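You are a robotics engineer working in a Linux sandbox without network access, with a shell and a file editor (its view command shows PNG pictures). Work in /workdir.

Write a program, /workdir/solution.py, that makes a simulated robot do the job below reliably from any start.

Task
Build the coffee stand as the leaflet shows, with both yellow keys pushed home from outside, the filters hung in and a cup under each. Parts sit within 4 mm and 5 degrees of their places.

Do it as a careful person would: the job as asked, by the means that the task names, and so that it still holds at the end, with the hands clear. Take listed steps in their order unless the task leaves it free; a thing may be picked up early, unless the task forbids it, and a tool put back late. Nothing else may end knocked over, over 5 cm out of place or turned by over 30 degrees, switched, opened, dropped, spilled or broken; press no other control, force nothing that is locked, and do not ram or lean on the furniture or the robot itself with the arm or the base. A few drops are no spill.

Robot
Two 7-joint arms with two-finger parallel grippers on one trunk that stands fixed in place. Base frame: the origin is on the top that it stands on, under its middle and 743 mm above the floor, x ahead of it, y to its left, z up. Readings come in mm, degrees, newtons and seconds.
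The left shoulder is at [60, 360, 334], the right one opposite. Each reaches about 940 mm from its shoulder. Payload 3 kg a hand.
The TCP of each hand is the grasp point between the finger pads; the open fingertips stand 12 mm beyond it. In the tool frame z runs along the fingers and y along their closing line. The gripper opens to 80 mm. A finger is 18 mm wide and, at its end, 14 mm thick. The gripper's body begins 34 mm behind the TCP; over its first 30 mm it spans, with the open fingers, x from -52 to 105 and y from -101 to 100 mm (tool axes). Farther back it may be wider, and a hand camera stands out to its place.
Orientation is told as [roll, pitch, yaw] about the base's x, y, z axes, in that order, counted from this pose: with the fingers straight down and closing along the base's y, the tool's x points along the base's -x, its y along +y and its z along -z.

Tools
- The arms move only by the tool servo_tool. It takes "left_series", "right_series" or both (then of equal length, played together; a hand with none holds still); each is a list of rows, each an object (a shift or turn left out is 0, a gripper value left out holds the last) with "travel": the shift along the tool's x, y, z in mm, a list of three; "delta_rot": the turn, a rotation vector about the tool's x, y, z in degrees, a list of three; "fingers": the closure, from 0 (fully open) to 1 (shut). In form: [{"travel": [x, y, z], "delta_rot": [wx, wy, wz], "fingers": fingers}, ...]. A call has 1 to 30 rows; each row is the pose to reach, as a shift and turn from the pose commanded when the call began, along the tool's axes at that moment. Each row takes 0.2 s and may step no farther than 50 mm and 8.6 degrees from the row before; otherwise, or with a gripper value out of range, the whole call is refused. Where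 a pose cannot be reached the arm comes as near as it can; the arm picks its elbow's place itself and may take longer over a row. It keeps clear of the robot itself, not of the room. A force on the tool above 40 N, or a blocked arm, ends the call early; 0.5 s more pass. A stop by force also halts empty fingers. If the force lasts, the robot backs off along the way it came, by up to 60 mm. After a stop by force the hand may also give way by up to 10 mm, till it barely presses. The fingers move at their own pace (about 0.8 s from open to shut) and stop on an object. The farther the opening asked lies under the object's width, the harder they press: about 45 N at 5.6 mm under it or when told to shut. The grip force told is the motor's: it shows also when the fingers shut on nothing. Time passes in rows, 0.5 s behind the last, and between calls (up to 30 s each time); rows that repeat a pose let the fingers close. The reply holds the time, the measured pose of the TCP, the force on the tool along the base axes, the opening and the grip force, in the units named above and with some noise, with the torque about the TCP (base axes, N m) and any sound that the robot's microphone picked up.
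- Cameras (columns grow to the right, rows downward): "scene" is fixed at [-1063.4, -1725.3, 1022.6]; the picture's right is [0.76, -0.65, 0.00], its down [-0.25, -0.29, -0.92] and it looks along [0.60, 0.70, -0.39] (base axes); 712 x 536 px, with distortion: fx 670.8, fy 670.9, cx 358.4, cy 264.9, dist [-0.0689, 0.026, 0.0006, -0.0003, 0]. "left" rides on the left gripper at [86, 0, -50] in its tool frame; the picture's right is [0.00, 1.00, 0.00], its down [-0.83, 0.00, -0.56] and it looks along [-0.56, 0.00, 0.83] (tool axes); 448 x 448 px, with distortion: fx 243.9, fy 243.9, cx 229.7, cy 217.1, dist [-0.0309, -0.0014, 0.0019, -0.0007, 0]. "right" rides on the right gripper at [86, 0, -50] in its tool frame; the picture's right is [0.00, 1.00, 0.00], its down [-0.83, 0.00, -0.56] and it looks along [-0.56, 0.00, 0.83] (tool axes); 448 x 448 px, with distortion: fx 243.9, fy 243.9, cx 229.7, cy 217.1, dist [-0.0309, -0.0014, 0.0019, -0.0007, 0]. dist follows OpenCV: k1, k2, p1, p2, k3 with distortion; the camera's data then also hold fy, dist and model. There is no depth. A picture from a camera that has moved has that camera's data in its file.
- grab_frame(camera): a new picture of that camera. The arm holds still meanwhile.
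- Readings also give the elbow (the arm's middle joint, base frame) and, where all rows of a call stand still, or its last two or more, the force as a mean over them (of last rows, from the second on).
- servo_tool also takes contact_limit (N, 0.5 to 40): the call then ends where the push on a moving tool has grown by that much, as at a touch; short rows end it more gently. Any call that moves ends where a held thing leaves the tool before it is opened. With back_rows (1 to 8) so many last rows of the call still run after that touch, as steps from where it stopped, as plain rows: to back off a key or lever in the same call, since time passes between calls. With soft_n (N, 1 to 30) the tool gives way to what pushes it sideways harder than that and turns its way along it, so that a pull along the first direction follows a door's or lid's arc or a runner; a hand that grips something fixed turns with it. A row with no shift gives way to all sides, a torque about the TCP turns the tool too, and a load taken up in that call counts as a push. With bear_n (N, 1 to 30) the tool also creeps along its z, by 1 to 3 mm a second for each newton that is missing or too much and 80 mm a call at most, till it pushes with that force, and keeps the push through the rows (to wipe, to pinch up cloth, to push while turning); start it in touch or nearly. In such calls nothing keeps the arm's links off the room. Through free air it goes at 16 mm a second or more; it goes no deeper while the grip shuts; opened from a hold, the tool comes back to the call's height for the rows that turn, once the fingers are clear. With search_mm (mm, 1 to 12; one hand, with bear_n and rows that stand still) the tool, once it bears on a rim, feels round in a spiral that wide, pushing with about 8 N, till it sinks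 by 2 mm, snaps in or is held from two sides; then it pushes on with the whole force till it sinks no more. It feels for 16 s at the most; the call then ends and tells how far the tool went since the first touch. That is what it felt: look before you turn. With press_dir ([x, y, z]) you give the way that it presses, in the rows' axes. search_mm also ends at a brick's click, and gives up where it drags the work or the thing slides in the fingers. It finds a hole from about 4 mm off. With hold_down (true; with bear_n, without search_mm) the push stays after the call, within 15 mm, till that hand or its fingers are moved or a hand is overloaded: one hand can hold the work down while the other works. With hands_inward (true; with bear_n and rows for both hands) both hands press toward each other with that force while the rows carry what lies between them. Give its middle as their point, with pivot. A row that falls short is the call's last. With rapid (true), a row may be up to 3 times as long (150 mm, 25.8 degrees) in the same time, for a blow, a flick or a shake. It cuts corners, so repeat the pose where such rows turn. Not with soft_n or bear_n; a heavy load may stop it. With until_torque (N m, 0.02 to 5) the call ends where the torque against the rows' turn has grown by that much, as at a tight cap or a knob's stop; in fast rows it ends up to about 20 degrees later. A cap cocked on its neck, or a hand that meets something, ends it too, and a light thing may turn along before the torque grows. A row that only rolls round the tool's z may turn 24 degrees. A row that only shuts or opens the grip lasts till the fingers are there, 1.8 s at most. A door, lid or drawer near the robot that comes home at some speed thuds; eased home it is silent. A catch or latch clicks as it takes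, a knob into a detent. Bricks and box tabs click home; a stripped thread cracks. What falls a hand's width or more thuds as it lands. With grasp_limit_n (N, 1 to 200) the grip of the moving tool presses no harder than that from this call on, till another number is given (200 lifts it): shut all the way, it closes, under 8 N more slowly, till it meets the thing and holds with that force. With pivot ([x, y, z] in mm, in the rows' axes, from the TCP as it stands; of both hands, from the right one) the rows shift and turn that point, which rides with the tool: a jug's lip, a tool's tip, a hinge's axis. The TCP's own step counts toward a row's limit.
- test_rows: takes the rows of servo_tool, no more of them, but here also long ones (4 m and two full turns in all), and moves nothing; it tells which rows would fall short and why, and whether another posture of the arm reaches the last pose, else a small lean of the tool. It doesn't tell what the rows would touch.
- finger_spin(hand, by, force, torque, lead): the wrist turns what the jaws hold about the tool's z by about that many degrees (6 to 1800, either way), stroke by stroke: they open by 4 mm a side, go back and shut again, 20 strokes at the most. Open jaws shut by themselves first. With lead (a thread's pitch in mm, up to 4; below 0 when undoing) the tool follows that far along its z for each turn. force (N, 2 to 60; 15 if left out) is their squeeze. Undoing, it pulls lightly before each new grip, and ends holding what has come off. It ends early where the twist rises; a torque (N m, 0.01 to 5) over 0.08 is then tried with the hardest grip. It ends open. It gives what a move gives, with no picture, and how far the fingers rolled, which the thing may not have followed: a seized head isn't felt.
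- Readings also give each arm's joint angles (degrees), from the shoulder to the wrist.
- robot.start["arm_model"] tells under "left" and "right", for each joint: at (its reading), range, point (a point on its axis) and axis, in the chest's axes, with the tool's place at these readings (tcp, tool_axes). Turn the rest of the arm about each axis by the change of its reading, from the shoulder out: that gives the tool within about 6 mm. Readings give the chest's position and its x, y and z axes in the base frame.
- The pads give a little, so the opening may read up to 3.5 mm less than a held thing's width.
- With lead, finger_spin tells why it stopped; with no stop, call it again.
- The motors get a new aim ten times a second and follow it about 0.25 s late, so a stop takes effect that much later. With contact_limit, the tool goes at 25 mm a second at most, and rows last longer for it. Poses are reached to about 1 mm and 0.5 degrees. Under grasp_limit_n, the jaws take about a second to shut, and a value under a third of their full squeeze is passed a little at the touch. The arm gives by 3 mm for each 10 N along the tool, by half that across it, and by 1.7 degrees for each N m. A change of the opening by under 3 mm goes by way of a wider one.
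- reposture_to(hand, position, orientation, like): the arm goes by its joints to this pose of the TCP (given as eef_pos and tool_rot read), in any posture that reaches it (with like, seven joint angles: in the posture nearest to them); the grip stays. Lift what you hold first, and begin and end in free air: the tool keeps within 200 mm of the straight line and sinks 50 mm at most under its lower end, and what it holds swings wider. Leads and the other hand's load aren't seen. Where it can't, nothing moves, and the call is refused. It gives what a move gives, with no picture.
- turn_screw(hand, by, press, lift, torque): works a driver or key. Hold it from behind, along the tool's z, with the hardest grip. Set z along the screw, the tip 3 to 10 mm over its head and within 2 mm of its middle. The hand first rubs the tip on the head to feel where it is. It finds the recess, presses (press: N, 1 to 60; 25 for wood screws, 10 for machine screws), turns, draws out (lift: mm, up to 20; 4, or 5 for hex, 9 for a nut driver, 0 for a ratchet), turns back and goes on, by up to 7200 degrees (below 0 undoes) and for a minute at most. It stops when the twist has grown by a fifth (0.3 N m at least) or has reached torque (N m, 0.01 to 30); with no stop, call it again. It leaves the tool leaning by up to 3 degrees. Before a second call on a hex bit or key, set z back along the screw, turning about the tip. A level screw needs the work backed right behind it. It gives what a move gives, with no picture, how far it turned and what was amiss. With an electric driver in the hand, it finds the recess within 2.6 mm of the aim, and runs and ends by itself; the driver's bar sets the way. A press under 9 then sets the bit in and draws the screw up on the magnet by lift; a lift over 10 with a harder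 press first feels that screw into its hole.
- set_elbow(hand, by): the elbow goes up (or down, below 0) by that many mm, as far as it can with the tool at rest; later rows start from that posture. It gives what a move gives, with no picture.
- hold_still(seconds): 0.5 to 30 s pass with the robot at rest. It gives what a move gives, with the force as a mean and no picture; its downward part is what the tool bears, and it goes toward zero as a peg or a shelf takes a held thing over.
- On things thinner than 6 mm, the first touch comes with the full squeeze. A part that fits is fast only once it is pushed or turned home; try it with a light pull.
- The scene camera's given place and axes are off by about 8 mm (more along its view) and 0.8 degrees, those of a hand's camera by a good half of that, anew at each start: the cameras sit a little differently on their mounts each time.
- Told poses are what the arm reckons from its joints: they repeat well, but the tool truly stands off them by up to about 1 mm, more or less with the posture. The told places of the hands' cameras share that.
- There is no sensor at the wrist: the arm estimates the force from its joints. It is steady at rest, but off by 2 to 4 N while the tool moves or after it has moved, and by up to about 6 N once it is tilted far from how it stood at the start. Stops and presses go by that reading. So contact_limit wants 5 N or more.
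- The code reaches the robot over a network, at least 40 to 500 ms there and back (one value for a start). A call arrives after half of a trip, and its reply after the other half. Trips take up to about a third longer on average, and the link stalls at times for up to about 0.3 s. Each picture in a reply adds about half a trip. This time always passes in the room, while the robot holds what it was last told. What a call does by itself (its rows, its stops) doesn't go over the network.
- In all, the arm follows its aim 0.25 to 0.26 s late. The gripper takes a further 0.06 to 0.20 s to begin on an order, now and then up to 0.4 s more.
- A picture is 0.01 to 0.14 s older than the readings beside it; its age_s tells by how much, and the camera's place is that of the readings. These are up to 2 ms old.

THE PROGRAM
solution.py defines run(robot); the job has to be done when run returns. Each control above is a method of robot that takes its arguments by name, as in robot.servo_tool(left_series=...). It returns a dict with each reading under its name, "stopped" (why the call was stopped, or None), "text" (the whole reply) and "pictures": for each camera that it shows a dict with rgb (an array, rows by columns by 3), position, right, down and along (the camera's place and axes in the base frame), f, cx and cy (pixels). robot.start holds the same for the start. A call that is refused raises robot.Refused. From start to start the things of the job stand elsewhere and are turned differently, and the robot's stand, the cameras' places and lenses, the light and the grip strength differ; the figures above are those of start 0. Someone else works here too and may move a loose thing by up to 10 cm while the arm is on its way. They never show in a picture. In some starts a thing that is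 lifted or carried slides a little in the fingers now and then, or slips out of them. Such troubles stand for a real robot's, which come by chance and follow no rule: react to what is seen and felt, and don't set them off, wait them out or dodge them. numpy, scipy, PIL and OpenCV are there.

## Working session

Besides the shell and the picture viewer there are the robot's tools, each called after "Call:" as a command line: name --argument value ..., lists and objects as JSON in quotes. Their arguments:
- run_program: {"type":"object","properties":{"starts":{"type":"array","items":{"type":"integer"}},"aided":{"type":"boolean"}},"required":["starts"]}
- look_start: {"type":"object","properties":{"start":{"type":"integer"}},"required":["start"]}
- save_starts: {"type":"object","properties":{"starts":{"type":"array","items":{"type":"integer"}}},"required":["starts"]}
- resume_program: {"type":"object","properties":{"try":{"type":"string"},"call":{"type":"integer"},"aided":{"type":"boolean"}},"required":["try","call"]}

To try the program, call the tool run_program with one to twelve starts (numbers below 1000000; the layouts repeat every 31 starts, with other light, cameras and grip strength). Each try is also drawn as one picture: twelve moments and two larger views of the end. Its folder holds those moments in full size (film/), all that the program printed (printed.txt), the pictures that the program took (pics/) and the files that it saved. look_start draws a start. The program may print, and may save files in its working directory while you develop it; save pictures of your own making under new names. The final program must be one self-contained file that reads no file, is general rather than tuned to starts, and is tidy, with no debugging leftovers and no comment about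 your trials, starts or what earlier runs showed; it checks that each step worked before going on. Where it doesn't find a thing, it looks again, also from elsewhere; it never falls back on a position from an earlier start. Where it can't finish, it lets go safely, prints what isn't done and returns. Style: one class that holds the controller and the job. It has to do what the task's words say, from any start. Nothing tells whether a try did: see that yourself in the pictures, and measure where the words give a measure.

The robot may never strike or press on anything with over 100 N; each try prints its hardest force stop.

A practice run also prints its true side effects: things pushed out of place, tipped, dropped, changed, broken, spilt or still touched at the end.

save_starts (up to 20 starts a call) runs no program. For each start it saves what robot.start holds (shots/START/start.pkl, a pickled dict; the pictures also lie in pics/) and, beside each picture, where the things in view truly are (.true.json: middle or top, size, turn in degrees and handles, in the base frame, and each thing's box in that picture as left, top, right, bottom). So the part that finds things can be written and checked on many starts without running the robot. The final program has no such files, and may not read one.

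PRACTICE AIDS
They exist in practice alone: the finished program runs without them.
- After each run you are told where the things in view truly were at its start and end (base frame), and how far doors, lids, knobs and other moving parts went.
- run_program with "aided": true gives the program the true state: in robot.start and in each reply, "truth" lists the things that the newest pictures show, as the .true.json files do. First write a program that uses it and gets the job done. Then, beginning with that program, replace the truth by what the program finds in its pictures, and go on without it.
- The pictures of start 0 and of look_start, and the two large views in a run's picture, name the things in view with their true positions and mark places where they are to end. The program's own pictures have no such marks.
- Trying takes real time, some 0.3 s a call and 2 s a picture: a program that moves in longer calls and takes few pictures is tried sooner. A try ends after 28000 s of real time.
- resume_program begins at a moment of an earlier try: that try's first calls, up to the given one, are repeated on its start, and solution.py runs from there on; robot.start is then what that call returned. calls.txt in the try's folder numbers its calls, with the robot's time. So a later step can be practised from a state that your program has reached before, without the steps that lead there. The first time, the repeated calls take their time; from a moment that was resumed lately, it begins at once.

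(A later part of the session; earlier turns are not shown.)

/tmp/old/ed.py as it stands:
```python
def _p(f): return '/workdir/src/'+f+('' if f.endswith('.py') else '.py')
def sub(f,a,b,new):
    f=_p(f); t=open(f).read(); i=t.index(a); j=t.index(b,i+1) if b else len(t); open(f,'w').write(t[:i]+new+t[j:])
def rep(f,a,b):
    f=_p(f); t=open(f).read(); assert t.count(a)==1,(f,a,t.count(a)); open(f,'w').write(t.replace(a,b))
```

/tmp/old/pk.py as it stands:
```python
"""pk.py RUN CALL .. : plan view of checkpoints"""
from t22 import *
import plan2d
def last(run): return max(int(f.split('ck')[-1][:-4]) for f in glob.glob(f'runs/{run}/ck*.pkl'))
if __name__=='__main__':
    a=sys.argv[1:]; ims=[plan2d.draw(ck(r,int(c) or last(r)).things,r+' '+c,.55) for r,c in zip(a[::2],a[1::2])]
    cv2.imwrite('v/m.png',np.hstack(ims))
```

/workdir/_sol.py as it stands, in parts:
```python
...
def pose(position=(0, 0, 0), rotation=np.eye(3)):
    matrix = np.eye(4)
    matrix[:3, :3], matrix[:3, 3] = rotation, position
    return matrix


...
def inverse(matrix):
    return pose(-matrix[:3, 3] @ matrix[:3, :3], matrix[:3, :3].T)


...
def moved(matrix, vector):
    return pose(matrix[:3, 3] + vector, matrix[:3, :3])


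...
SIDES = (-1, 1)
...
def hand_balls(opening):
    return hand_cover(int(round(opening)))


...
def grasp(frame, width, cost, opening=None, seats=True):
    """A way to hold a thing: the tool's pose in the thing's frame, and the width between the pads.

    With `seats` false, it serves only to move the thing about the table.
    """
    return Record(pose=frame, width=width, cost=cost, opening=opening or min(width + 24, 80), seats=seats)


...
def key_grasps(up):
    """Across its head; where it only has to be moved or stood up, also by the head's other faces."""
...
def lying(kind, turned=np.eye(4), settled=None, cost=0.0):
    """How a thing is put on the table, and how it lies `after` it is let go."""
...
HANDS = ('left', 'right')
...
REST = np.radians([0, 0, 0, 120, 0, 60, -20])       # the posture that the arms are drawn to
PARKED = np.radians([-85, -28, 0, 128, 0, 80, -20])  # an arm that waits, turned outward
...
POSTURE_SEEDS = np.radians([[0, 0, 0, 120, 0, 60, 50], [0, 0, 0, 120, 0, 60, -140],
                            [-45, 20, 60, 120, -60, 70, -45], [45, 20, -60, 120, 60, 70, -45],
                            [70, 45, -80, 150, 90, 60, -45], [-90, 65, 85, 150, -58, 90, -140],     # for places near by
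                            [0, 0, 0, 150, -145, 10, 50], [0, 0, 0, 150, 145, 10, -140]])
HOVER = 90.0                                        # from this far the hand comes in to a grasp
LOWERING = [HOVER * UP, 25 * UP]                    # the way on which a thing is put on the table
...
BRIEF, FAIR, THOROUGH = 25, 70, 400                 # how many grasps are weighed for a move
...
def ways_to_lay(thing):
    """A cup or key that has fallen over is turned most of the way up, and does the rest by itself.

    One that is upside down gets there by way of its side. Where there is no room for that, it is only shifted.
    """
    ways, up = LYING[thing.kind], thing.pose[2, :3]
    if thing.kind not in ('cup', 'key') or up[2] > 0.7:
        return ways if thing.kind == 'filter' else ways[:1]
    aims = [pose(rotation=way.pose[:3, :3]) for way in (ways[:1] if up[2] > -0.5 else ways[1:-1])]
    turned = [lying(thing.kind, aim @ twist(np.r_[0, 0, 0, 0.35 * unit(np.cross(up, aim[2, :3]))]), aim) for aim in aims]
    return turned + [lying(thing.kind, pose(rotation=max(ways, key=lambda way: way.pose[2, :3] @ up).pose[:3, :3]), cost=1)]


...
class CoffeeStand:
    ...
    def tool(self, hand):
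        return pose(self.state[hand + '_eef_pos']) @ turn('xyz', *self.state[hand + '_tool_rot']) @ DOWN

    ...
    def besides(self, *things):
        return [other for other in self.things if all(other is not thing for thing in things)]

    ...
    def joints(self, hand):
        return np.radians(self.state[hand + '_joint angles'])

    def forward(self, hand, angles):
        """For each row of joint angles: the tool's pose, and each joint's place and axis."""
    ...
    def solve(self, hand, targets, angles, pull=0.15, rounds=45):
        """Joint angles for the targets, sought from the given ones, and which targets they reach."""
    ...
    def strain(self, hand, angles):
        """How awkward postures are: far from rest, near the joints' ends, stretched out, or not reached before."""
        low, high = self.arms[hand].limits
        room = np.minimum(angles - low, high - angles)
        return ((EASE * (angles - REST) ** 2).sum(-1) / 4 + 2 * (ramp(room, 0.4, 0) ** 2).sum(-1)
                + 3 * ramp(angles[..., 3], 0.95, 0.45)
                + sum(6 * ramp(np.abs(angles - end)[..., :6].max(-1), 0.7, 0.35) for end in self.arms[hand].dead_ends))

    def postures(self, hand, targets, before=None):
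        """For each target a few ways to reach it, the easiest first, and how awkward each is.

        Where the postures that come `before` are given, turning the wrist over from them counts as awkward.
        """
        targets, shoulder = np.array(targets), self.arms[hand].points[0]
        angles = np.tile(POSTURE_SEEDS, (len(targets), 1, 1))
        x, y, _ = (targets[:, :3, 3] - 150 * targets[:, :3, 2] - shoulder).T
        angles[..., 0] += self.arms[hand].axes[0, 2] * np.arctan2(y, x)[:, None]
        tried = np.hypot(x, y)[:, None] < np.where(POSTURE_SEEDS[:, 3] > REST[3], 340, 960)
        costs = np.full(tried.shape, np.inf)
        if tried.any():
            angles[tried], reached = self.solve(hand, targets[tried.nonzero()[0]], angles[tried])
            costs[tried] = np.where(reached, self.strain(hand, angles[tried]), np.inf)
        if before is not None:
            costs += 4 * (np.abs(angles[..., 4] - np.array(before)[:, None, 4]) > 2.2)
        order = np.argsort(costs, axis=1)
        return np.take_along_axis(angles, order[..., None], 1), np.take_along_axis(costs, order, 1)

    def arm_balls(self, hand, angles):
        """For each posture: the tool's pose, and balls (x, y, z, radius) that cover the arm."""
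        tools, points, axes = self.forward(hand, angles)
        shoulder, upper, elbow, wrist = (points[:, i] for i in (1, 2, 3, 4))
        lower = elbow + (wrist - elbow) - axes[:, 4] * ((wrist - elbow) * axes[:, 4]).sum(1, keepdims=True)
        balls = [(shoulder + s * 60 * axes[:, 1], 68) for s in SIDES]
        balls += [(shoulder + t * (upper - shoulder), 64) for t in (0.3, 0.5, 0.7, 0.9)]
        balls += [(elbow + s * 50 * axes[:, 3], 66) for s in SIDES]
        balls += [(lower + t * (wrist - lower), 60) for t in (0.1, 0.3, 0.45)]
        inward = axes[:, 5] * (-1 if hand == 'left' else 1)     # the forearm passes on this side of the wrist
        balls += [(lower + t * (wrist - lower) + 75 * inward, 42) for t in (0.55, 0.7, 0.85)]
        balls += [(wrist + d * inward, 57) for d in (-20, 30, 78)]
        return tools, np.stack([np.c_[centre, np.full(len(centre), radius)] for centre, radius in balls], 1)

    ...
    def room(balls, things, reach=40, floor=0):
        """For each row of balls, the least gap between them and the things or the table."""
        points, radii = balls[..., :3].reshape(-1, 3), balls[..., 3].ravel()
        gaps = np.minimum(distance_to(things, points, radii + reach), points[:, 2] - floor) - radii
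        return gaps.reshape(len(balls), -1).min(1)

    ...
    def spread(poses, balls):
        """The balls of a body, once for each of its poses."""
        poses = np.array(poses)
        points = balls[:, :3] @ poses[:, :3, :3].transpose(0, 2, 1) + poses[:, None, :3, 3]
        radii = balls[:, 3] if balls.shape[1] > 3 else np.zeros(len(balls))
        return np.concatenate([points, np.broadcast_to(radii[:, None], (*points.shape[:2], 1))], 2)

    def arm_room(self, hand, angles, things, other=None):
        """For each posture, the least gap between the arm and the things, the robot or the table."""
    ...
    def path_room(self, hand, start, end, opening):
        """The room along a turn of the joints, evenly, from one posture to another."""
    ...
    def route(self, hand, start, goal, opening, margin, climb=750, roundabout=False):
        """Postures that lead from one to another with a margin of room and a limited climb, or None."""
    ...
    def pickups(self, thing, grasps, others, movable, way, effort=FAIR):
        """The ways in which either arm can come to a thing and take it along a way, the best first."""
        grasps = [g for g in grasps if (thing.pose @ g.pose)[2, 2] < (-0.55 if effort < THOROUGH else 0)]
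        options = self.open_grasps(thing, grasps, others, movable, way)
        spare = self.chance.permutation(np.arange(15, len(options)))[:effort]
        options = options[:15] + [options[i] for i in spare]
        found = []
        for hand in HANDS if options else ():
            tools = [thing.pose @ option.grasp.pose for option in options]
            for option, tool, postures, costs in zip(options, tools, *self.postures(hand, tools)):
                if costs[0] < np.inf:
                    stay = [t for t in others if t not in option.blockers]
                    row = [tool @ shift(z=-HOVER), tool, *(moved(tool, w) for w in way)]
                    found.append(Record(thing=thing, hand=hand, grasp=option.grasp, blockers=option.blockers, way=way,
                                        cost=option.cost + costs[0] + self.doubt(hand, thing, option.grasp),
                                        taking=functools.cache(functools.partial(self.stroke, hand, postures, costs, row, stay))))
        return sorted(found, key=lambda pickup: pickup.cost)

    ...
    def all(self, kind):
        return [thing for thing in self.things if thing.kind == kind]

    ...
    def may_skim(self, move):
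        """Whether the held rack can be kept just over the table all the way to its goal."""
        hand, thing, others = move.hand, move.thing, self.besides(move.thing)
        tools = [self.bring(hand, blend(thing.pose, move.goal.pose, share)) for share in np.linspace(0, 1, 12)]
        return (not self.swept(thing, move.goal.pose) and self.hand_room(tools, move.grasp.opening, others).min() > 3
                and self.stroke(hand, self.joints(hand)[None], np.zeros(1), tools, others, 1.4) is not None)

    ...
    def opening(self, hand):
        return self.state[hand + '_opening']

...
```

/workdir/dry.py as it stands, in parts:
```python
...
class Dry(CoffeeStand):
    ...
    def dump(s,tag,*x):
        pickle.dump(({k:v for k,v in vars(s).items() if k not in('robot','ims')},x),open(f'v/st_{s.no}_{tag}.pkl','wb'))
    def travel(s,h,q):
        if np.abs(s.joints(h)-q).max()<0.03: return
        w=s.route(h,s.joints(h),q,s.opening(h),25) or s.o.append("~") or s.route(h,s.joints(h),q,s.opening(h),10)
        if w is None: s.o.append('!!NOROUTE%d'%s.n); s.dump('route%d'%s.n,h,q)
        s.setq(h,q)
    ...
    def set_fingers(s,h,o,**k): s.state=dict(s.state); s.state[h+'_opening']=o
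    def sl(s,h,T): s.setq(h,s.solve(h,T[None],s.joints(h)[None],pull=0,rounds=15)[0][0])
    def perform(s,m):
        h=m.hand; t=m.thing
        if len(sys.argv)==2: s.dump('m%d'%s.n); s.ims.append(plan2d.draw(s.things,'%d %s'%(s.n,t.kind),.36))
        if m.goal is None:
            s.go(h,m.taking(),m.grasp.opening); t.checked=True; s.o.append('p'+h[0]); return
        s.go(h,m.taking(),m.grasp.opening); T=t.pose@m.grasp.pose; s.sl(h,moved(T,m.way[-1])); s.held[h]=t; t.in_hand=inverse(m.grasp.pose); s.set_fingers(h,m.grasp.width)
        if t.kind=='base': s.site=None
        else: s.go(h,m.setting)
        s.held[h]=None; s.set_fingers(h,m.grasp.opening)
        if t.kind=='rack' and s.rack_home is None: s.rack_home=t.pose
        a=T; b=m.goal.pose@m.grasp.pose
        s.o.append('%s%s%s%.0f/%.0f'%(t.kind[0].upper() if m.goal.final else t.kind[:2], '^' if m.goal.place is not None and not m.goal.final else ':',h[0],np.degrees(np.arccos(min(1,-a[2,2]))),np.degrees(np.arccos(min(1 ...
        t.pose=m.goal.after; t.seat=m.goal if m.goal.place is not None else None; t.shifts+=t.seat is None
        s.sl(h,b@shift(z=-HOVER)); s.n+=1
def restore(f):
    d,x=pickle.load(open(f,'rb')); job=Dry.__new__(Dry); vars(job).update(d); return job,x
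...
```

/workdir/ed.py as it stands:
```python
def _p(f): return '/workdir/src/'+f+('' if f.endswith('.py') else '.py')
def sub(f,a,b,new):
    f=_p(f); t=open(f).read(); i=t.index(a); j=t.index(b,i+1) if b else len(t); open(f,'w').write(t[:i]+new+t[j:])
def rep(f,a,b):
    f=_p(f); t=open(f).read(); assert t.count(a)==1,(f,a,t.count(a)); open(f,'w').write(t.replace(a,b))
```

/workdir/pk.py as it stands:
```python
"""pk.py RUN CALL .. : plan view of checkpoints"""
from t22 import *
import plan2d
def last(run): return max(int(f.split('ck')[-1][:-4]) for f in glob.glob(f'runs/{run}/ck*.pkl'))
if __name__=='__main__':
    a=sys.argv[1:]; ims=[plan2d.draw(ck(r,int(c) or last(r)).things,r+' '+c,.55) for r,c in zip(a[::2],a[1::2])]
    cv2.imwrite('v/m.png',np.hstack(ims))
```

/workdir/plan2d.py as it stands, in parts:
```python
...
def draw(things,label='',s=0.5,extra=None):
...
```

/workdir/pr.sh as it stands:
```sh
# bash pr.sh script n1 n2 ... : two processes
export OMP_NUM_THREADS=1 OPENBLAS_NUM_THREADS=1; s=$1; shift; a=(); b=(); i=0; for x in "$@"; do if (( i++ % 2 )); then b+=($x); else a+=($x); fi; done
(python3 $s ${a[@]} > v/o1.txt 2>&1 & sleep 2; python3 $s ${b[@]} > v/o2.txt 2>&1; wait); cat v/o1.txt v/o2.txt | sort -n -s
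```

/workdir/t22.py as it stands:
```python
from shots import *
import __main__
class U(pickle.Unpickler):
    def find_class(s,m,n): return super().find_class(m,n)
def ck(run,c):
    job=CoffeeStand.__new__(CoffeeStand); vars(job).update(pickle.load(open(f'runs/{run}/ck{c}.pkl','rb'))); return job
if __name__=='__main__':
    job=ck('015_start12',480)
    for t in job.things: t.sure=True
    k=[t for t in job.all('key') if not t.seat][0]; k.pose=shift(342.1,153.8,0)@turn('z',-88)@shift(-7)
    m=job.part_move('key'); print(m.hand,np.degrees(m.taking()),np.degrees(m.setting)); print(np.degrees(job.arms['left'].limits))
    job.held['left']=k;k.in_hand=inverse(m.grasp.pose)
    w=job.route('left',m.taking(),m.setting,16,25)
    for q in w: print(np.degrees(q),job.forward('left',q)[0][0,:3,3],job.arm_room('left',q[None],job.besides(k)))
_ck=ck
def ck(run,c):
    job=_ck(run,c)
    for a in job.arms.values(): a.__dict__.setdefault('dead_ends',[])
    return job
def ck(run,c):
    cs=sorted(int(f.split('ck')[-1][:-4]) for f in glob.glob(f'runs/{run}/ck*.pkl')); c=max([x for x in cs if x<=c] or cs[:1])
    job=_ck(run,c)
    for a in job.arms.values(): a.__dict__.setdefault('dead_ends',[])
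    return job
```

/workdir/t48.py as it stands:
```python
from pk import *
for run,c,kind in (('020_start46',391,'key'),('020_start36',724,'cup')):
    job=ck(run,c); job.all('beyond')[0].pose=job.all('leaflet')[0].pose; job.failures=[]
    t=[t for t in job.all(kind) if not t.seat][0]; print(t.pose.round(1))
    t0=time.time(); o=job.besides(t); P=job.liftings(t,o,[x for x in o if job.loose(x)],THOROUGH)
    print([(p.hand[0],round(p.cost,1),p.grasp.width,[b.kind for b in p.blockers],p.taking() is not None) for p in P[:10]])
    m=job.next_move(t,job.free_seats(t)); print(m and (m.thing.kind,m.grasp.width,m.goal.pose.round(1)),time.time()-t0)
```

```bash
cd /workdir; python3 - <<'E'
from ed import *
rep('15_grasps',"    return turned + [lying(thing.kind, pose(rotation=max(ways, key=lambda way: way.pose[2, :3] @ up).pose[:3, :3]), cost=1)]\n",
"    return turned + [lying(thing.kind, pose(rotation=thing.pose[:3, :3]), cost=1)]\n")
sub('50_arm',"    def postures(self","    def arm_balls",'''    def postures(self, hand, targets, before=None, swung=False):
        """For each target a few ways to reach it, the easiest first, and how awkward each is.

        Where the postures that come `before` are given, turning the wrist over from them counts as awkward.
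        With `swung`, there are also ways with the elbow far out to a side.
        """
        targets, shoulder = np.array(targets), self.arms[hand].points[0]
        seeds = np.r_[POSTURE_SEEDS, SWUNG_SEEDS] if swung else POSTURE_SEEDS
        angles = np.tile(seeds, (len(targets), 1, 1))
        x, y, _ = (targets[:, :3, 3] - 150 * targets[:, :3, 2] - shoulder).T
        angles[..., 0] += self.arms[hand].axes[0, 2] * np.arctan2(y, x)[:, None]
        tried = np.hypot(x, y)[:, None] < np.where(seeds[:, 3] > REST[3], 340, 960)
        costs, (rows, columns) = np.full(tried.shape, np.inf), tried.nonzero()
        if tried.any():
            angles[tried], reached = self.solve(hand, targets[rows], angles[tried], 0.15 * (columns[:, None] < len(POSTURE_SEEDS)))
            costs[tried] = np.where(reached, self.strain(hand, angles[tried]), np.inf)
        if before is not None:
            costs += 4 * (np.abs(angles[..., 4] - np.array(before)[:, None, 4]) > 2.2)
        order = np.argsort(costs, axis=1)
        return np.take_along_axis(angles, order[..., None], 1), np.take_along_axis(costs, order, 1)

''')
rep('15_grasps',"HOVER = 90.0 ","SWUNG_SEEDS = np.radians([[s * out, lean, -s * 1.1 * out, 115, s * out, 70, roll]\n                          for s in SIDES for out, lean in ((30, 40), (55, 65)) for roll in (50, -140)])\nHOVER = 90.0 ")
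rep('60_plan',"zip(options, tools, *self.postures(hand, tools)):","zip(options, tools, *self.postures(hand, tools, swung=effort == THOROUGH)):")
E
cat > t50.py <<'E'
from pk import *
job=ck('020_start46',391); job.all('beyond')[0].pose=job.all('leaflet')[0].pose; job.failures=[]
t=[t for t in job.all('key') if not t.seat][0]; o=job.besides(t)
g=[g for g in key_grasps(t.pose[2,:3]) if g.cost==3][7]; T=t.pose@g.pose
for h in HANDS:
    Q,C=job.postures(h,[T],swung=True)
    for q,c in zip(Q[0],C[0]):
        if c<np.inf: print(h,np.degrees(q).round(),round(c,1),job.forward(h,q)[1][0,3:5].round().tolist(),job.arm_room(h,q[None],o,PARKED).round())
E
python3 t50.py; python3 t48.py
```

```text
[[  -1.     0.    -0.2  498.5]
 [  -0.2    0.     1.  -199.3]
 [   0.     1.    -0.     8. ]
 [   0.     0.     0.     1. ]]
[('r', np.float64(4.2), 22, [], False), ('l', np.float64(4.3), 22, [], False), ('r', np.float64(4.6), 22, [], False), ('l', np.float64(4.6), 22, [], False)]
None 0.5903286933898926
[[  -0.    -0.1    1.   467.8]
 [   0.4   -0.9   -0.  -203.2]
 [   0.9    0.4    0.    26.6]
 [   0.     0.     0.     1. ]]
[('l', np.float64(2.8), 55.5, [], False), ('r', np.float64(3.1), 5, [], True), ('r', np.float64(3.2), 5, [], False), ('l', np.float64(3.2), 5, [], True), ('l', np.float64(3.2), 5, [], False), ('r', np.float64(3.3), 5, [], False), ('l', np.float64(3.4), 5, [], True), ('l', np.float64(4.1), 5, [], False), ('r', np.float64(4.1), 5, [], False), ('r', np.float64(4.2), 55.5, [], True)]
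None 5.34905481338501Traceback (most recent call last):
  File "<stdin>", line 2, in <module>
  File "/workdir/ed.py", line 5, in rep
    f=_p(f); t=open(f).read(); assert t.count(a)==1,(f,a,t.count(a)); open(f,'w').write(t.replace(a,b))
                                      ^^^^^^^^^^^^^
AssertionError: ('/workdir/src/15_grasps.py', '    return turned + [lying(thing.kind, pose(rotation=max(ways, key=lambda way: way.pose[2, :3] @ up).pose[:3, :3]), cost=1)]\n', 0)
Traceback (most recent call last):
  File "/workdir/t50.py", line 6, in <module>
    Q,C=job.postures(h,[T],swung=True)
        ~~~~~~~~~~~~^^^^^^^^^^^^^^^^^^
TypeError: CoffeeStand.postures() got an unexpected keyword argument 'swung'
```

```bash
cd /workdir; python3 - <<'E'
from ed import *
rep('20_class',"    return turned + [lying(thing.kind, pose(rotation=max(ways, key=lambda way: way.pose[2, :3] @ up).pose[:3, :3]), cost=1)]\n",
"    return turned + [lying(thing.kind, pose(rotation=thing.pose[:3, :3]), cost=1)]\n")
sub('50_arm',"    def postures(self","    def arm_balls",'''    def postures(self, hand, targets, before=None, swung=False):
        """For each target a few ways to reach it, the easiest first, and how awkward each is.

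        Where the postures that come `before` are given, turning the wrist over from them counts as awkward.
        With `swung`, there are also ways with the elbow far out to a side.
        """
        targets, shoulder = np.array(targets), self.arms[hand].points[0]
        seeds = np.r_[POSTURE_SEEDS, SWUNG_SEEDS] if swung else POSTURE_SEEDS
        angles = np.tile(seeds, (len(targets), 1, 1))
        x, y, _ = (targets[:, :3, 3] - 150 * targets[:, :3, 2] - shoulder).T
        angles[..., 0] += self.arms[hand].axes[0, 2] * np.arctan2(y, x)[:, None]
        tried = np.hypot(x, y)[:, None] < np.where(seeds[:, 3] > REST[3], 340, 960)
        costs, (rows, columns) = np.full(tried.shape, np.inf), tried.nonzero()
        if tried.any():
            angles[tried], reached = self.solve(hand, targets[rows], angles[tried], 0.15 * (columns[:, None] < len(POSTURE_SEEDS)))
            costs[tried] = np.where(reached, self.strain(hand, angles[tried]), np.inf)
        if before is not None:
            costs += 4 * (np.abs(angles[..., 4] - np.array(before)[:, None, 4]) > 2.2)
        order = np.argsort(costs, axis=1)
        return np.take_along_axis(angles, order[..., None], 1), np.take_along_axis(costs, order, 1)

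''')
rep('20_class',"HOVER = 90.0 ","SWUNG_SEEDS = np.radians([[s * out, lean, -s * 1.1 * out, 115, s * out, 70, roll]\n                          for s in SIDES for out, lean in ((30, 40), (55, 65)) for roll in (50, -140)])\nHOVER = 90.0 ")
rep('60_plan',"zip(options, tools, *self.postures(hand, tools)):","zip(options, tools, *self.postures(hand, tools, swung=effort == THOROUGH)):")
E
python3 t50.py; python3 t48.py
```

```text
left [49. 53.  3. 85. -3. 41. 64.] 0.3 [[258.0, 130.0, 456.0], [453.0, -117.0, 221.0]] [-45.]
left [48. 53.  3. 85. -4. 41. 64.] 0.3 [[259.0, 131.0, 456.0], [453.0, -116.0, 221.0]] [-44.]
left [49. 53.  2. 85. -2. 41. 63.] 0.3 [[256.0, 129.0, 456.0], [452.0, -117.0, 221.0]] [-45.]
left [ 31.  57.  25.  84. -30.  45.  78.] 0.4 [[306.0, 174.0, 441.0], [471.0, -106.0, 221.0]] [-36.]
left [ 74.  59. -29.  84.  35.  47.  44.] 0.5 [[182.0, 75.0, 436.0], [432.0, -139.0, 221.0]] [-35.]
left [ 14.  69.  50.  82. -59.  57.  90.] 0.7 [[350.0, 224.0, 395.0], [489.0, -100.0, 221.0]] [-24.]
left [ 89.  71. -52.  81.  62.  58.  34.] 0.9 [[131.0, 46.0, 388.0], [425.0, -153.0, 221.0]] [-23.]
left [ 89.  72. -53.  81.  62.  59.  33.] 0.9 [[129.0, 45.0, 386.0], [425.0, -153.0, 221.0]] [-23.]
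left [ 96.  84. -68.  80.  80.  70.  30.] 1.5 [[103.0, 36.0, 338.0], [423.0, -158.0, 221.0]] [-23.]
right [ 20.  28.   1. 139.  -2.  14.  11.] 0.1 [[267.0, -283.0, 575.0], [425.0, -220.0, 221.0]] [-41.]
right [ 21.  28.   0. 139.  -1.  14.  11.] 0.1 [[266.0, -281.0, 575.0], [425.0, -219.0, 221.0]] [-40.]
right [ 17.  28.   3. 139.  -6.  14.  14.] 0.1 [[270.0, -290.0, 575.0], [427.0, -224.0, 221.0]] [-42.]
right [ 23.  28.  -1. 139.   2.  14.   8.] 0.1 [[264.0, -276.0, 575.0], [423.0, -216.0, 221.0]] [-39.]
right [ 24.  28.  -2. 139.   4.  14.   7.] 0.1 [[263.0, -273.0, 575.0], [423.0, -214.0, 221.0]] [-38.]
right [ 43.  30. -17. 137.  31.  16. -13.] 0.2 [[241.0, -223.0, 569.0], [418.0, -184.0, 221.0]] [-18.]
right [-17.  34.  31. 135. -49.  22.  45.] 0.4 [[298.0, -388.0, 556.0], [458.0, -260.0, 221.0]] [-24.]
right [ 76.  43. -46. 133.  66.  33. -35.] 0.6 [[180.0, -125.0, 526.0], [426.0, -151.0, 221.0]] [-19.]
right [ 78.  45. -49. 133.  69.  35. -36.] 0.7 [[173.0, -116.0, 519.0], [426.0, -149.0, 221.0]] [-19.]
right [-46.  55.  58. 132. -79.  45.  60.] 0.8 [[310.0, -513.0, 479.0], [478.0, -270.0, 221.0]] [6.]
right [ 95.  67. -66. 131.  87.  57. -41.] 1.1 [[108.0, -50.0, 426.0], [430.0, -142.0, 221.0]] [-17.]
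[[  -1.     0.    -0.2  498.5]
 [  -0.2    0.     1.  -199.3]
 [   0.     1.    -0.     8. ]
 [   0.     0.     0.     1. ]]
[('r', np.float64(4.2), 22, [], False), ('l', np.float64(4.3), 22, [], False), ('r', np.float64(4.6), 22, [], True), ('l', np.float64(4.6), 22, [], False)]
('key', 22, array([[  0.5,  -0. ,  -0.9, 509.3],
       [ -0.9,   0. ,  -0.5, 247.3],
       [  0. ,   1. ,  -0. ,   8. ],
       [  0. ,   0. ,   0. ,   1. ]])) 7.587710618972778
[[  -0.    -0.1    1.   467.8]
 [   0.4   -0.9   -0.  -203.2]
 [   0.9    0.4    0.    26.6]
 [   0.     0.     0.     1. ]]
[('l', np.float64(2.8), 55.5, [], False), ('r', np.float64(3.1), 5, [], True), ('r', np.float64(3.2), 5, [], True), ('l', np.float64(3.2), 5, [], True), ('l', np.float64(3.2), 5, [], True), ('r', np.float64(3.3), 5, [], False), ('l', np.float64(3.4), 5, [], True), ('l', np.float64(4.1), 5, [], True), ('r', np.float64(4.1), 55.5, [], True), ('r', np.float64(4.1), 5, [], False)]
('cup', 5, array([[   0.4,   -0.9,   -0.1,  123.2],
       [  -0. ,    0.1,   -1. , -104.6],
       [   0.9,    0.4,    0. ,   27.4],
       [   0. ,    0. ,    0. ,    1. ]])) 10.925750255584717
```

```bash
cd /workdir; python3 - <<'E'
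import re
t=open('dry.py').read()
t=t.replace("w=s.route(h,s.joints(h),q,s.opening(h),25) or s.o.append(\"~\") or s.route(h,s.joints(h),q,s.opening(h),10)",
"w=(s.held[h] and (s.route(h,s.joints(h),q,s.opening(h),25,80) or s.o.append('^') or s.route(h,s.joints(h),q,s.opening(h),25,180) or s.o.append('^^'))) or s.route(h,s.joints(h),q,s.opening(h),25) or s.o.append(\"~\") or s.route(h,s.joints(h),q,s.opening(h),10)")
t=t.replace("        if len(sys.argv)==2: s.dump('m%d'%s.n); s.ims","        s.dump('m%d'%s.n,t,m.goal and m.goal.pose)\n        if len(sys.argv)==2: s.ims")
t=t.replace("T=t.pose@m.grasp.pose; s.sl(h,moved(T,m.way[-1])); s.held[h]=t; t.in_hand=inverse(m.grasp.pose); s.set_fingers(h,m.grasp.width)",
"T=t.pose@m.grasp.pose; s.sl(h,T); s.held[h]=t; t.in_hand=inverse(m.grasp.pose); s.set_fingers(h,m.grasp.width)\n        if t.kind=='rack': s.o.append('skim' if s.may_skim(m) else 'FLY')\n        s.sl(h,moved(T,m.way[-1]))")
open('dry.py','w').write(t)
E
rm -f v/st_*; (timeout 2400 bash pr.sh dry.py $(seq 0 30) > v/dry_all.txt 2>&1 &) ; sleep 560; cat v/o1.txt v/o2.txt | cut -c1-250
```

```text
0 98s 18 [319.   4.] bo:l12/12 cu:r0/0 ba:l0/0 cu:l0/0 fi:l44/55 skim ra:r50/50 U:r34/56 U:r34/56 ^ C:r0/0 C:l0/0 B:l0/0 K:l0/0 K:l15/15 pl pr fi^r22/65 F:r7/7 fi^l30/72 F:l7/7 skim R:r50/50
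2 66s 17 [310.   1.] bo:l12/12 ke:l15/15 ke:r0/0 ba:l0/0 skim ra:r30/30 U:r34/56 U:r34/56 C:r0/0 C:r30/30 B:l0/0 K:r15/15 K:l15/15 pr pl fi^r42/72 F:r7/7 fi^r13/72 F:l7/7 skim R:r30/30
4 150s 22 [313. -11.] bo:l0/0 cu:r15/15 ke:r0/0 cu:r15/15 ke:l0/0 ba:l0/0 fi:r23/52 skim ra:r30/30 up:r12/12 up:r34/34 U:r12/78 U:r34/56 ^ C:r0/0 ^ C:r30/30 B:l0/0 K:r15/15 K:l0/0 pr pl fi^r23/64 F:l7/7 ~ ^ ^^ fi^l21/64 F:r7/7 skim R:r30/30
6 77s 19 [344. -69.] cu:l0/0 ke:l15/15 cu:r0/0 ke:l0/0 fi:r55/56 ba:l0/0 fi:r22/20 skim ra:r15/15 U:l34/56 U:r12/78 C:l0/0 C:r0/0 B:r12/12 K:l0/0 K:l15/15 pr pl F:r21/64 fi^r17/58 F:r14/14 skim R:r15/15
8 87s 18 [275. 130.] bo:l12/12 cu:r0/0 ke:r0/0 ba:l12/12 fi:r9/20 U:r34/56 U:l34/56 ^ C:r0/0 C:r30/30 ~ B:l24/24 K:r0/0 skim ra:l42/42 K:r15/15 pr pr F:l21/64 fi:r55/56 fi^r17/58 F:r21/21 skim R:r50/50
1 65s 15 [339. -51.] bo:l0/0 cu:r0/0 ke:l20/20 ke:r0/0 ba:l0/0 U:l24/66 U:r34/56 C:r0/0 C:l30/30 B:l0/0 K:r0/0 K:l0/0 pl pr F:r52/20 fi^r31/72 F:l7/7
3 149s 21 [317.   4.] bo:l12/12 ke:r0/0 ba:l0/0 fi:r13/11 skim ra:r50/50 cu:l0/0 cu:l15/15 U:l34/56 U:r34/56 C:l0/0 cu:l15/15 ^ C:r15/15 B:l0/0 K:l0/0 ^ ke:l0/0 K:r0/0 pr pl fi^r20/71 F:r45/45 fi^r41/66 F:r7/7 skim R:r50/50
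5 101s 19 [318.  -9.] bo:l12/12 cu:r0/0 ke:l0/0 ba:l0/0 skim ra:r30/30 U:r34/56 U:l34/56 C:r0/0 ^ C:r30/30 B:l0/0 K:l0/0 ke:l40/40 K:r0/0 pr pl fi^r40/71 F:l7/7 skim ra:r15/15 fi^r32/72 F:r7/7 skim R:r30/30
7 84s 17 [337. -26.] bo:l0/0 cu:r0/0 ke:r0/0 ba:l0/0 fi:r31/39 U:r34/56 U:l34/56 ^ C:r0/0 C:r30/30 B:l0/0 K:r0/0 K:r15/15 pr pl F:r30/72 skim ra:r50/50 fi^r32/72 F:r7/7 skim R:r50/50
9 58s 16 [346. -71.] cu:l0/0 ke:l0/0 ba:l0/0 FLY ra:r50/50 U:r34/56 U:l34/56 C:l0/0 ^ C:l30/30 B:r24/24 K:l0/0 K:r30/30 pr pl fi^r23/65 F:l7/7 fi^r21/52 F:r45/45 skim R:r50/50
```

```bash
cd /workdir; pgrep -af dry.py; cat v/o1.txt v/o2.txt | sort -n | awk '$1>9' | cut -c1-250
```

```text
10 140s 24 [318.  12.] bo:r12/12 cu:r0/0 ke:r20/20 ba:l0/0 fi:l26/24 up:r20/20 fi:r52/13 skim ra:r50/50 U:r12/78 U:r34/56 C:r0/0 cu:r30/30 ^ C:r30/30 B:l0/0 K:r0/0 skim ra:r30/30 ke:r48/48 K:r15/15 pr pl ~ ^ fi^l20/71 F:l45/45 skim ra:r15/15 fi^r12/6
11 111s 21 [351. -76.] bo:l0/0 cu:l15/15 ke:r0/0 ke:r0/0 ba:l0/0 fi:r36/37 fi:r20/20 skim ra:r30/30 U:r34/56 ^ up:r34/34 ^ U:r24/66 C:r30/30 ^ C:l30/30 B:l0/0 K:r0/0 K:r15/15 pr pl fi^r30/72 F:l7/7 fi^r13/60 F:r45/45 skim R:r30/30
12 88s 20 [349. -95.] cu:l0/0 cu:l0/0 ke:r0/0 ke:l15/15 ba:l0/0 fi:r50/43 up:r34/34 U:r34/56 U:l34/56 C:l0/0 cu:l15/15 ^ C:l30/30 B:l0/0 K:r0/0 K:l0/0 pr pl fi^r21/64 F:l7/7 fi:r53/54 fi^r30/72 F:l7/7
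13 75s 17 [311. -95.] cu:l0/0 ke:r0/0 ba:l0/0 fi:l40/33 skim ra:r50/50 U:r24/66 U:l34/56 C:r0/0 ^ C:l0/0 B:r12/12 K:r15/15 K:r40/40 pr pl fi^r21/65 F:l7/7 fi^l40/73 F:l7/7 skim R:r50/50
14 389s 30 [ 312. -189.] bo:r0/0 cu:r0/0 ke:r0/0 skim ra:r0/0 ~ ba:l0/0 ~ !!NOROUTE5 fi:r13/21 up:r24/24 U:r24/66 U:r34/56 ~ !!NOROUTE9 ^ C:l0/0 ~ !!NOROUTE10 C:r30/30 B:r24/24 ~ !!NOROUTE12 K:l0/0 ~ ke:r30/30 ke:r15/15 ke:r15/15 ke:r15/15 ke:r15/15 
15 95s 18 [333. -32.] bo:l0/0 ke:l0/0 ba:l0/0 cu:l0/0 FLY ^ ^^ ra:r50/50 fi:r45/16 U:r34/56 U:r34/56 C:r0/0 ^ C:l15/15 B:l0/0 K:l0/0 K:r15/15 pl pr fi^r20/71 F:l32/32 fi^r30/72 F:l7/7 skim R:r50/50
16 123s 20 [317.  -5.] bo:l12/12 fi:r31/29 ba:l0/0 skim ra:r50/50 U:r34/56 U:l34/56 C:l0/0 ^ C:r0/0 B:l0/0 K:r15/15 ke:r0/0 K:r15/15 pr pl skim ra:r30/30 fi^r21/64 F:r7/7 skim ra:r30/30 fi:r80/29 fi^r21/64 F:l14/14 skim R:r50/50
17 52s 15 [322.  -9.] cu:l0/0 ke:l45/45 ba:l0/0 U:r34/56 U:l34/56 C:l0/0 C:l30/30 B:l24/24 K:l0/0 ke:l40/40 K:l15/15 pr pl F:r32/32 fi:r38/38 fi^r40/73 F:l7/7
18 109s 21 [326. -19.] cu:l0/0 cu:l0/0 ke:r0/0 ba:l0/0 fi:l20/46 fi:r22/52 skim ra:l42/42 U:r34/56 U:r34/56 C:l0/0 C:l30/30 B:l24/24 K:r15/15 skim ra:r0/0 K:r30/30 pr pl fi^r21/64 F:l7/7 ^ ^^ fi:r29/44 fi^l30/72 F:r7/7 skim R:r42/42
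19 74s 19 [345. -64.] cu:l0/0 ke:l15/15 ke:l15/15 ba:l0/0 fi:r30/20 FLY ra:r50/50 U:r34/56 ^ up:r34/34 U:r12/78 C:r0/0 C:l0/0 B:l0/0 K:l0/0 K:l15/15 pr pl fi^r22/65 F:l7/7 fi^r30/72 F:l7/7 skim R:r50/50
20 119s 20 [339. -39.] bo:l0/0 cu:r0/0 ke:r20/20 ba:l0/0 fi:l20/20 fi:r37/23 skim ra:r42/42 U:r34/56 U:r34/56 ^ C:r0/0 ^ ^^ ~ C:l30/30 B:l0/0 ^ K:r30/30 ke:r54/54 K:r15/15 pl pr F:r30/72 ^ fi:r20/20 fi^r21/64 F:r7/7 skim R:r42/42
21 99s 17 [322. -13.] bo:l0/0 ke:r0/0 ba:l0/0 up:r24/24 U:r34/56 U:l34/56 C:l0/0 ^ C:r0/0 B:l0/0 K:r0/0 ~ !!NOROUTE10 ^ ^^ ~ ke:r0/0 K:l0/0 pl pr F:r25/52 skim ra:r42/42 fi^r22/64 F:r7/7 skim R:r42/42
22 54s 14 [321. -20.] bo:l0/0 ke:r0/0 ba:l0/0 fi:r22/22 U:r34/56 up:r12/12 U:l34/56 C:r30/30 C:l30/30 B:l0/0 K:r0/0 K:r30/30 pl pr F:r40/73 F:r30/24
23 86s 17 [324. -22.] ke:l15/15 ba:l0/0 fi:r32/26 fi:r46/24 skim ra:r50/50 U:l34/56 U:r34/56 C:l0/0 C:r30/30 B:l24/24 K:l0/0 K:r15/15 pl pr fi^r21/64 F:l7/7 fi^l20/71 F:l14/14 skim R:r50/50
24 89s 18 [346. -73.] cu:l0/0 ke:l0/0 ke:r0/0 ba:l0/0 FLY ra:r42/42 U:l24/66 U:l34/56 C:l0/0 C:r15/15 B:r0/0 K:l0/0 K:r48/48 pr pl fi^r22/72 F:l32/32 skim ra:r15/15 fi^r40/73 F:l7/7 skim R:r42/42
25 50s 15 [331. -36.] ke:l0/0 ba:l0/0 up:l20/20 U:r34/56 up:l34/34 U:l34/56 C:r15/15 C:l15/15 B:l24/24 K:l0/0 K:r30/30 pl pr F:r21/64 fi:r55/56 fi^r20/71 F:r32/32
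26 61s 16 [346. -66.] bo:l0/0 cu:r0/0 ke:l0/0 ke:l0/0 ba:l0/0 U:r34/56 U:l34/56 ^ C:r0/0 cu:r15/15 ^ C:r30/30 B:l0/0 K:r0/0 K:l0/0 pl pr F:r22/22 fi^r49/48 F:l7/7
27 105s 21 [ 360. -110.] cu:l0/0 ke:r0/0 ke:l15/15 fi:r19/20 ba:l0/0 FLY ra:r50/50 up:l34/34 U:r34/56 ^ up:l24/24 ^ U:r12/78 C:l0/0 ^ C:l30/30 B:r12/12 K:l15/15 K:r48/48 pl pl fi^r12/65 F:l12/12 skim ra:r15/15 fi^r30/72 F:l0/0 skim R:r50/50
28 130s 18 [318. -10.] ke:l20/20 ke:r0/0 fi:r55/42 ba:l0/0 FLY ra:l50/50 U:r34/56 U:r34/56 C:r0/0 cu:l15/15 ^ C:l30/30 B:r12/12 K:r0/0 K:l15/15 pl pr fi^r22/65 F:l7/7 fi^r17/58 F:r14/14 FLY ^ ^^ R:r42/42
29 99s 19 [336. -39.] bo:l0/0 cu:l0/0 ke:l30/30 ba:l0/0 fi:r32/26 fi:r45/22 skim ra:r42/42 U:r34/56 U:l34/56 C:r0/0 C:r30/30 B:l0/0 K:r0/0 K:l15/15 pl pr fi^r30/72 F:l7/7 fi^r17/58 F:r0/0 skim R:r42/42
30 40s 12 [344. -58.] bo:l0/0 ke:r0/0 ba:l0/0 U:r34/56 U:l34/56 ^ C:l0/0 C:r0/0 B:l0/0 K:r0/0 K:r30/30 pr pl F:r14/14 F:r10/10
```

```bash
cd /workdir; grep -h "^14 \|^10 " v/o1.txt v/o2.txt | cut -c200-; cat > t51.py <<'E'
from dry import *
ims=[]
for f in sys.argv[1:]:
    job,x=restore('v/st_%s.pkl'%f); ims.append(plan2d.draw(job.things,f,.5))
    if 'route' in f:
        h,q=x; print(f,h,job.held[h] and job.held[h].kind,np.degrees(job.joints(h)).round(),job.tool(h)[:3,3].round(),np.degrees(q).round(),job.forward(h,q)[0][0,:3,3].round(),job.path_room(h,q,q,job.opening(h))[0],job.path_room(h,job.joints(h),job.joints(h),job.opening(h))[0])
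        for qq in (job.joints(h),q): print('   ',{x.kind:int(r) for x in job.things if (r:=min(job.room(job.arm_balls(h,qq[None])[1][:,6:],[x])[0],job.room(job.spread(job.forward(h,qq)[0],hand_balls(30)),[x])[0]))<25})
cv2.imwrite('v/m.png',np.hstack(ims[:3]))
E
python3 t51.py 14_route5 14_m15 21_route10 14_route9 14_route10 14_route12
```

```text
r pl ~ ^ fi^l20/71 F:l45/45 skim ra:r15/15 fi^r12/65 F:l7/7 skim R:r50/50
 ke:r30/30 ke:r15/15 ke:r15/15 ke:r15/15 ke:r15/15 ke:r15/15 ke:r15/15 ke:r15/15 ke:r15/15 ke:r15/15 ke:r15/15 ke:r15/15 ke:r15/15 ke:r15/15 ke:r15/15 ke:r15/15 ke:r15/15 !!pinch !!RACK
14_route5 left None [ 53.  26.  13. 116.  -9.  39. -90.] [ 312. -189.  130.] [-85. -28.   0. 128.   0.  80. -20.] [ 95. 764. 459.] [38. 38.] [38. 38.]
    {}
    {}
21_route10 right None [ 48.   2.  14. 118.  -1.  60. -28.] [322. 131. 318.] [ 42.   4.  34. 154.  -6.  22. -94.] [151.  42. 113.] [15.68 15.68] [38. 38.]
    {}
    {'board': 21}
14_route9 left None [-85. -28.   0. 128.   0.  80. -20.] [ 95. 764. 459.] [ 41.  32.   9. 104.  -7.  44. -68.] [ 479. -136.  132.] [38. 38.] [38. 38.]
    {}
    {}
14_route10 left None [  53.   31.   14.  103.   -9.   48. -140.] [ 328. -238.  159.] [-85. -28.   0. 128.   0.  80. -20.] [ 95. 764. 459.] [38. 38.] [12.12 12.12]
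    {'upright': 12}
    {}
14_route12 left None [-85. -28.   0. 128.   0.  80. -20.] [ 95. 764. 459.] [47. 59.  2. 61. -2. 61. 73.] [ 583. -213.  104.] [38. 38.] [38. 38.]
    {}
    {}
```

View /workdir/v/m.png

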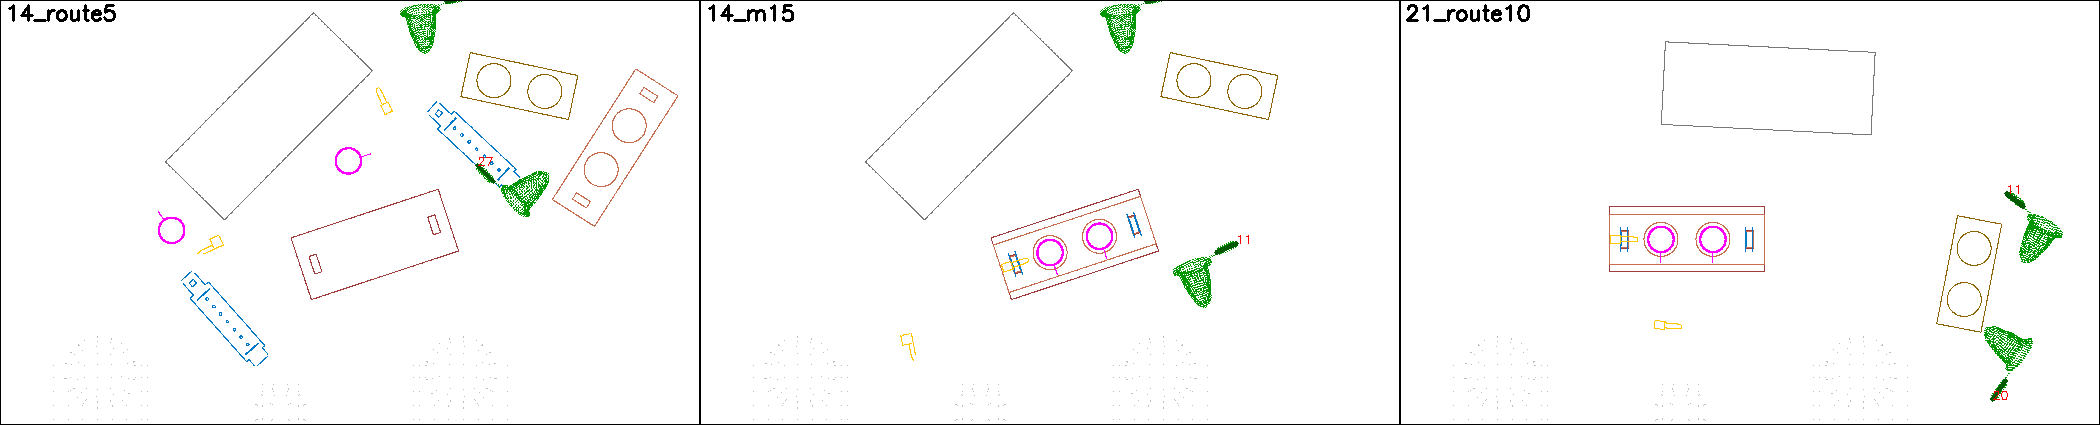

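```bash
cd /workdir; ls runs/020_start45 | grep -v "shot\|ck" ; ls runs/020_start45/film | head -20; ls shots | head -40 | tr '\n' ' '
```

```text
calls.txt
film
film.png
log.txt
pics
printed.txt
solution.py
start.pkl
00_0s.png
01_93s.png
02_155s.png
03_320s.png
04_493s.png
05_839s.png
06_1035s.png
07_1424s.png
08_1756s.png
09_2401s.png
10_2808s.png
11_3235s.png
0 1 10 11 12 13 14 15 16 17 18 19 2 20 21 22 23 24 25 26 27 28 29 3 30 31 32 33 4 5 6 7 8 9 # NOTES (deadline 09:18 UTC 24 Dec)
```

```bash
cd /workdir; python3 - <<'E'
import cv2,numpy as np
ims=[cv2.imread(f'shots/{n}/pics/000_scene.png') for n in (14,0,9,20)]
ims.append(cv2.resize(cv2.imread('runs/020_start45/film/04_493s.png'),(712,536))); ims.append(cv2.resize(cv2.imread('runs/020_start45/film/05_839s.png'),(712,536)))
cv2.imwrite('v/m.png',np.vstack([np.hstack(ims[:3]),np.hstack(ims[3:])]))
E
```

```text
(no output)
```

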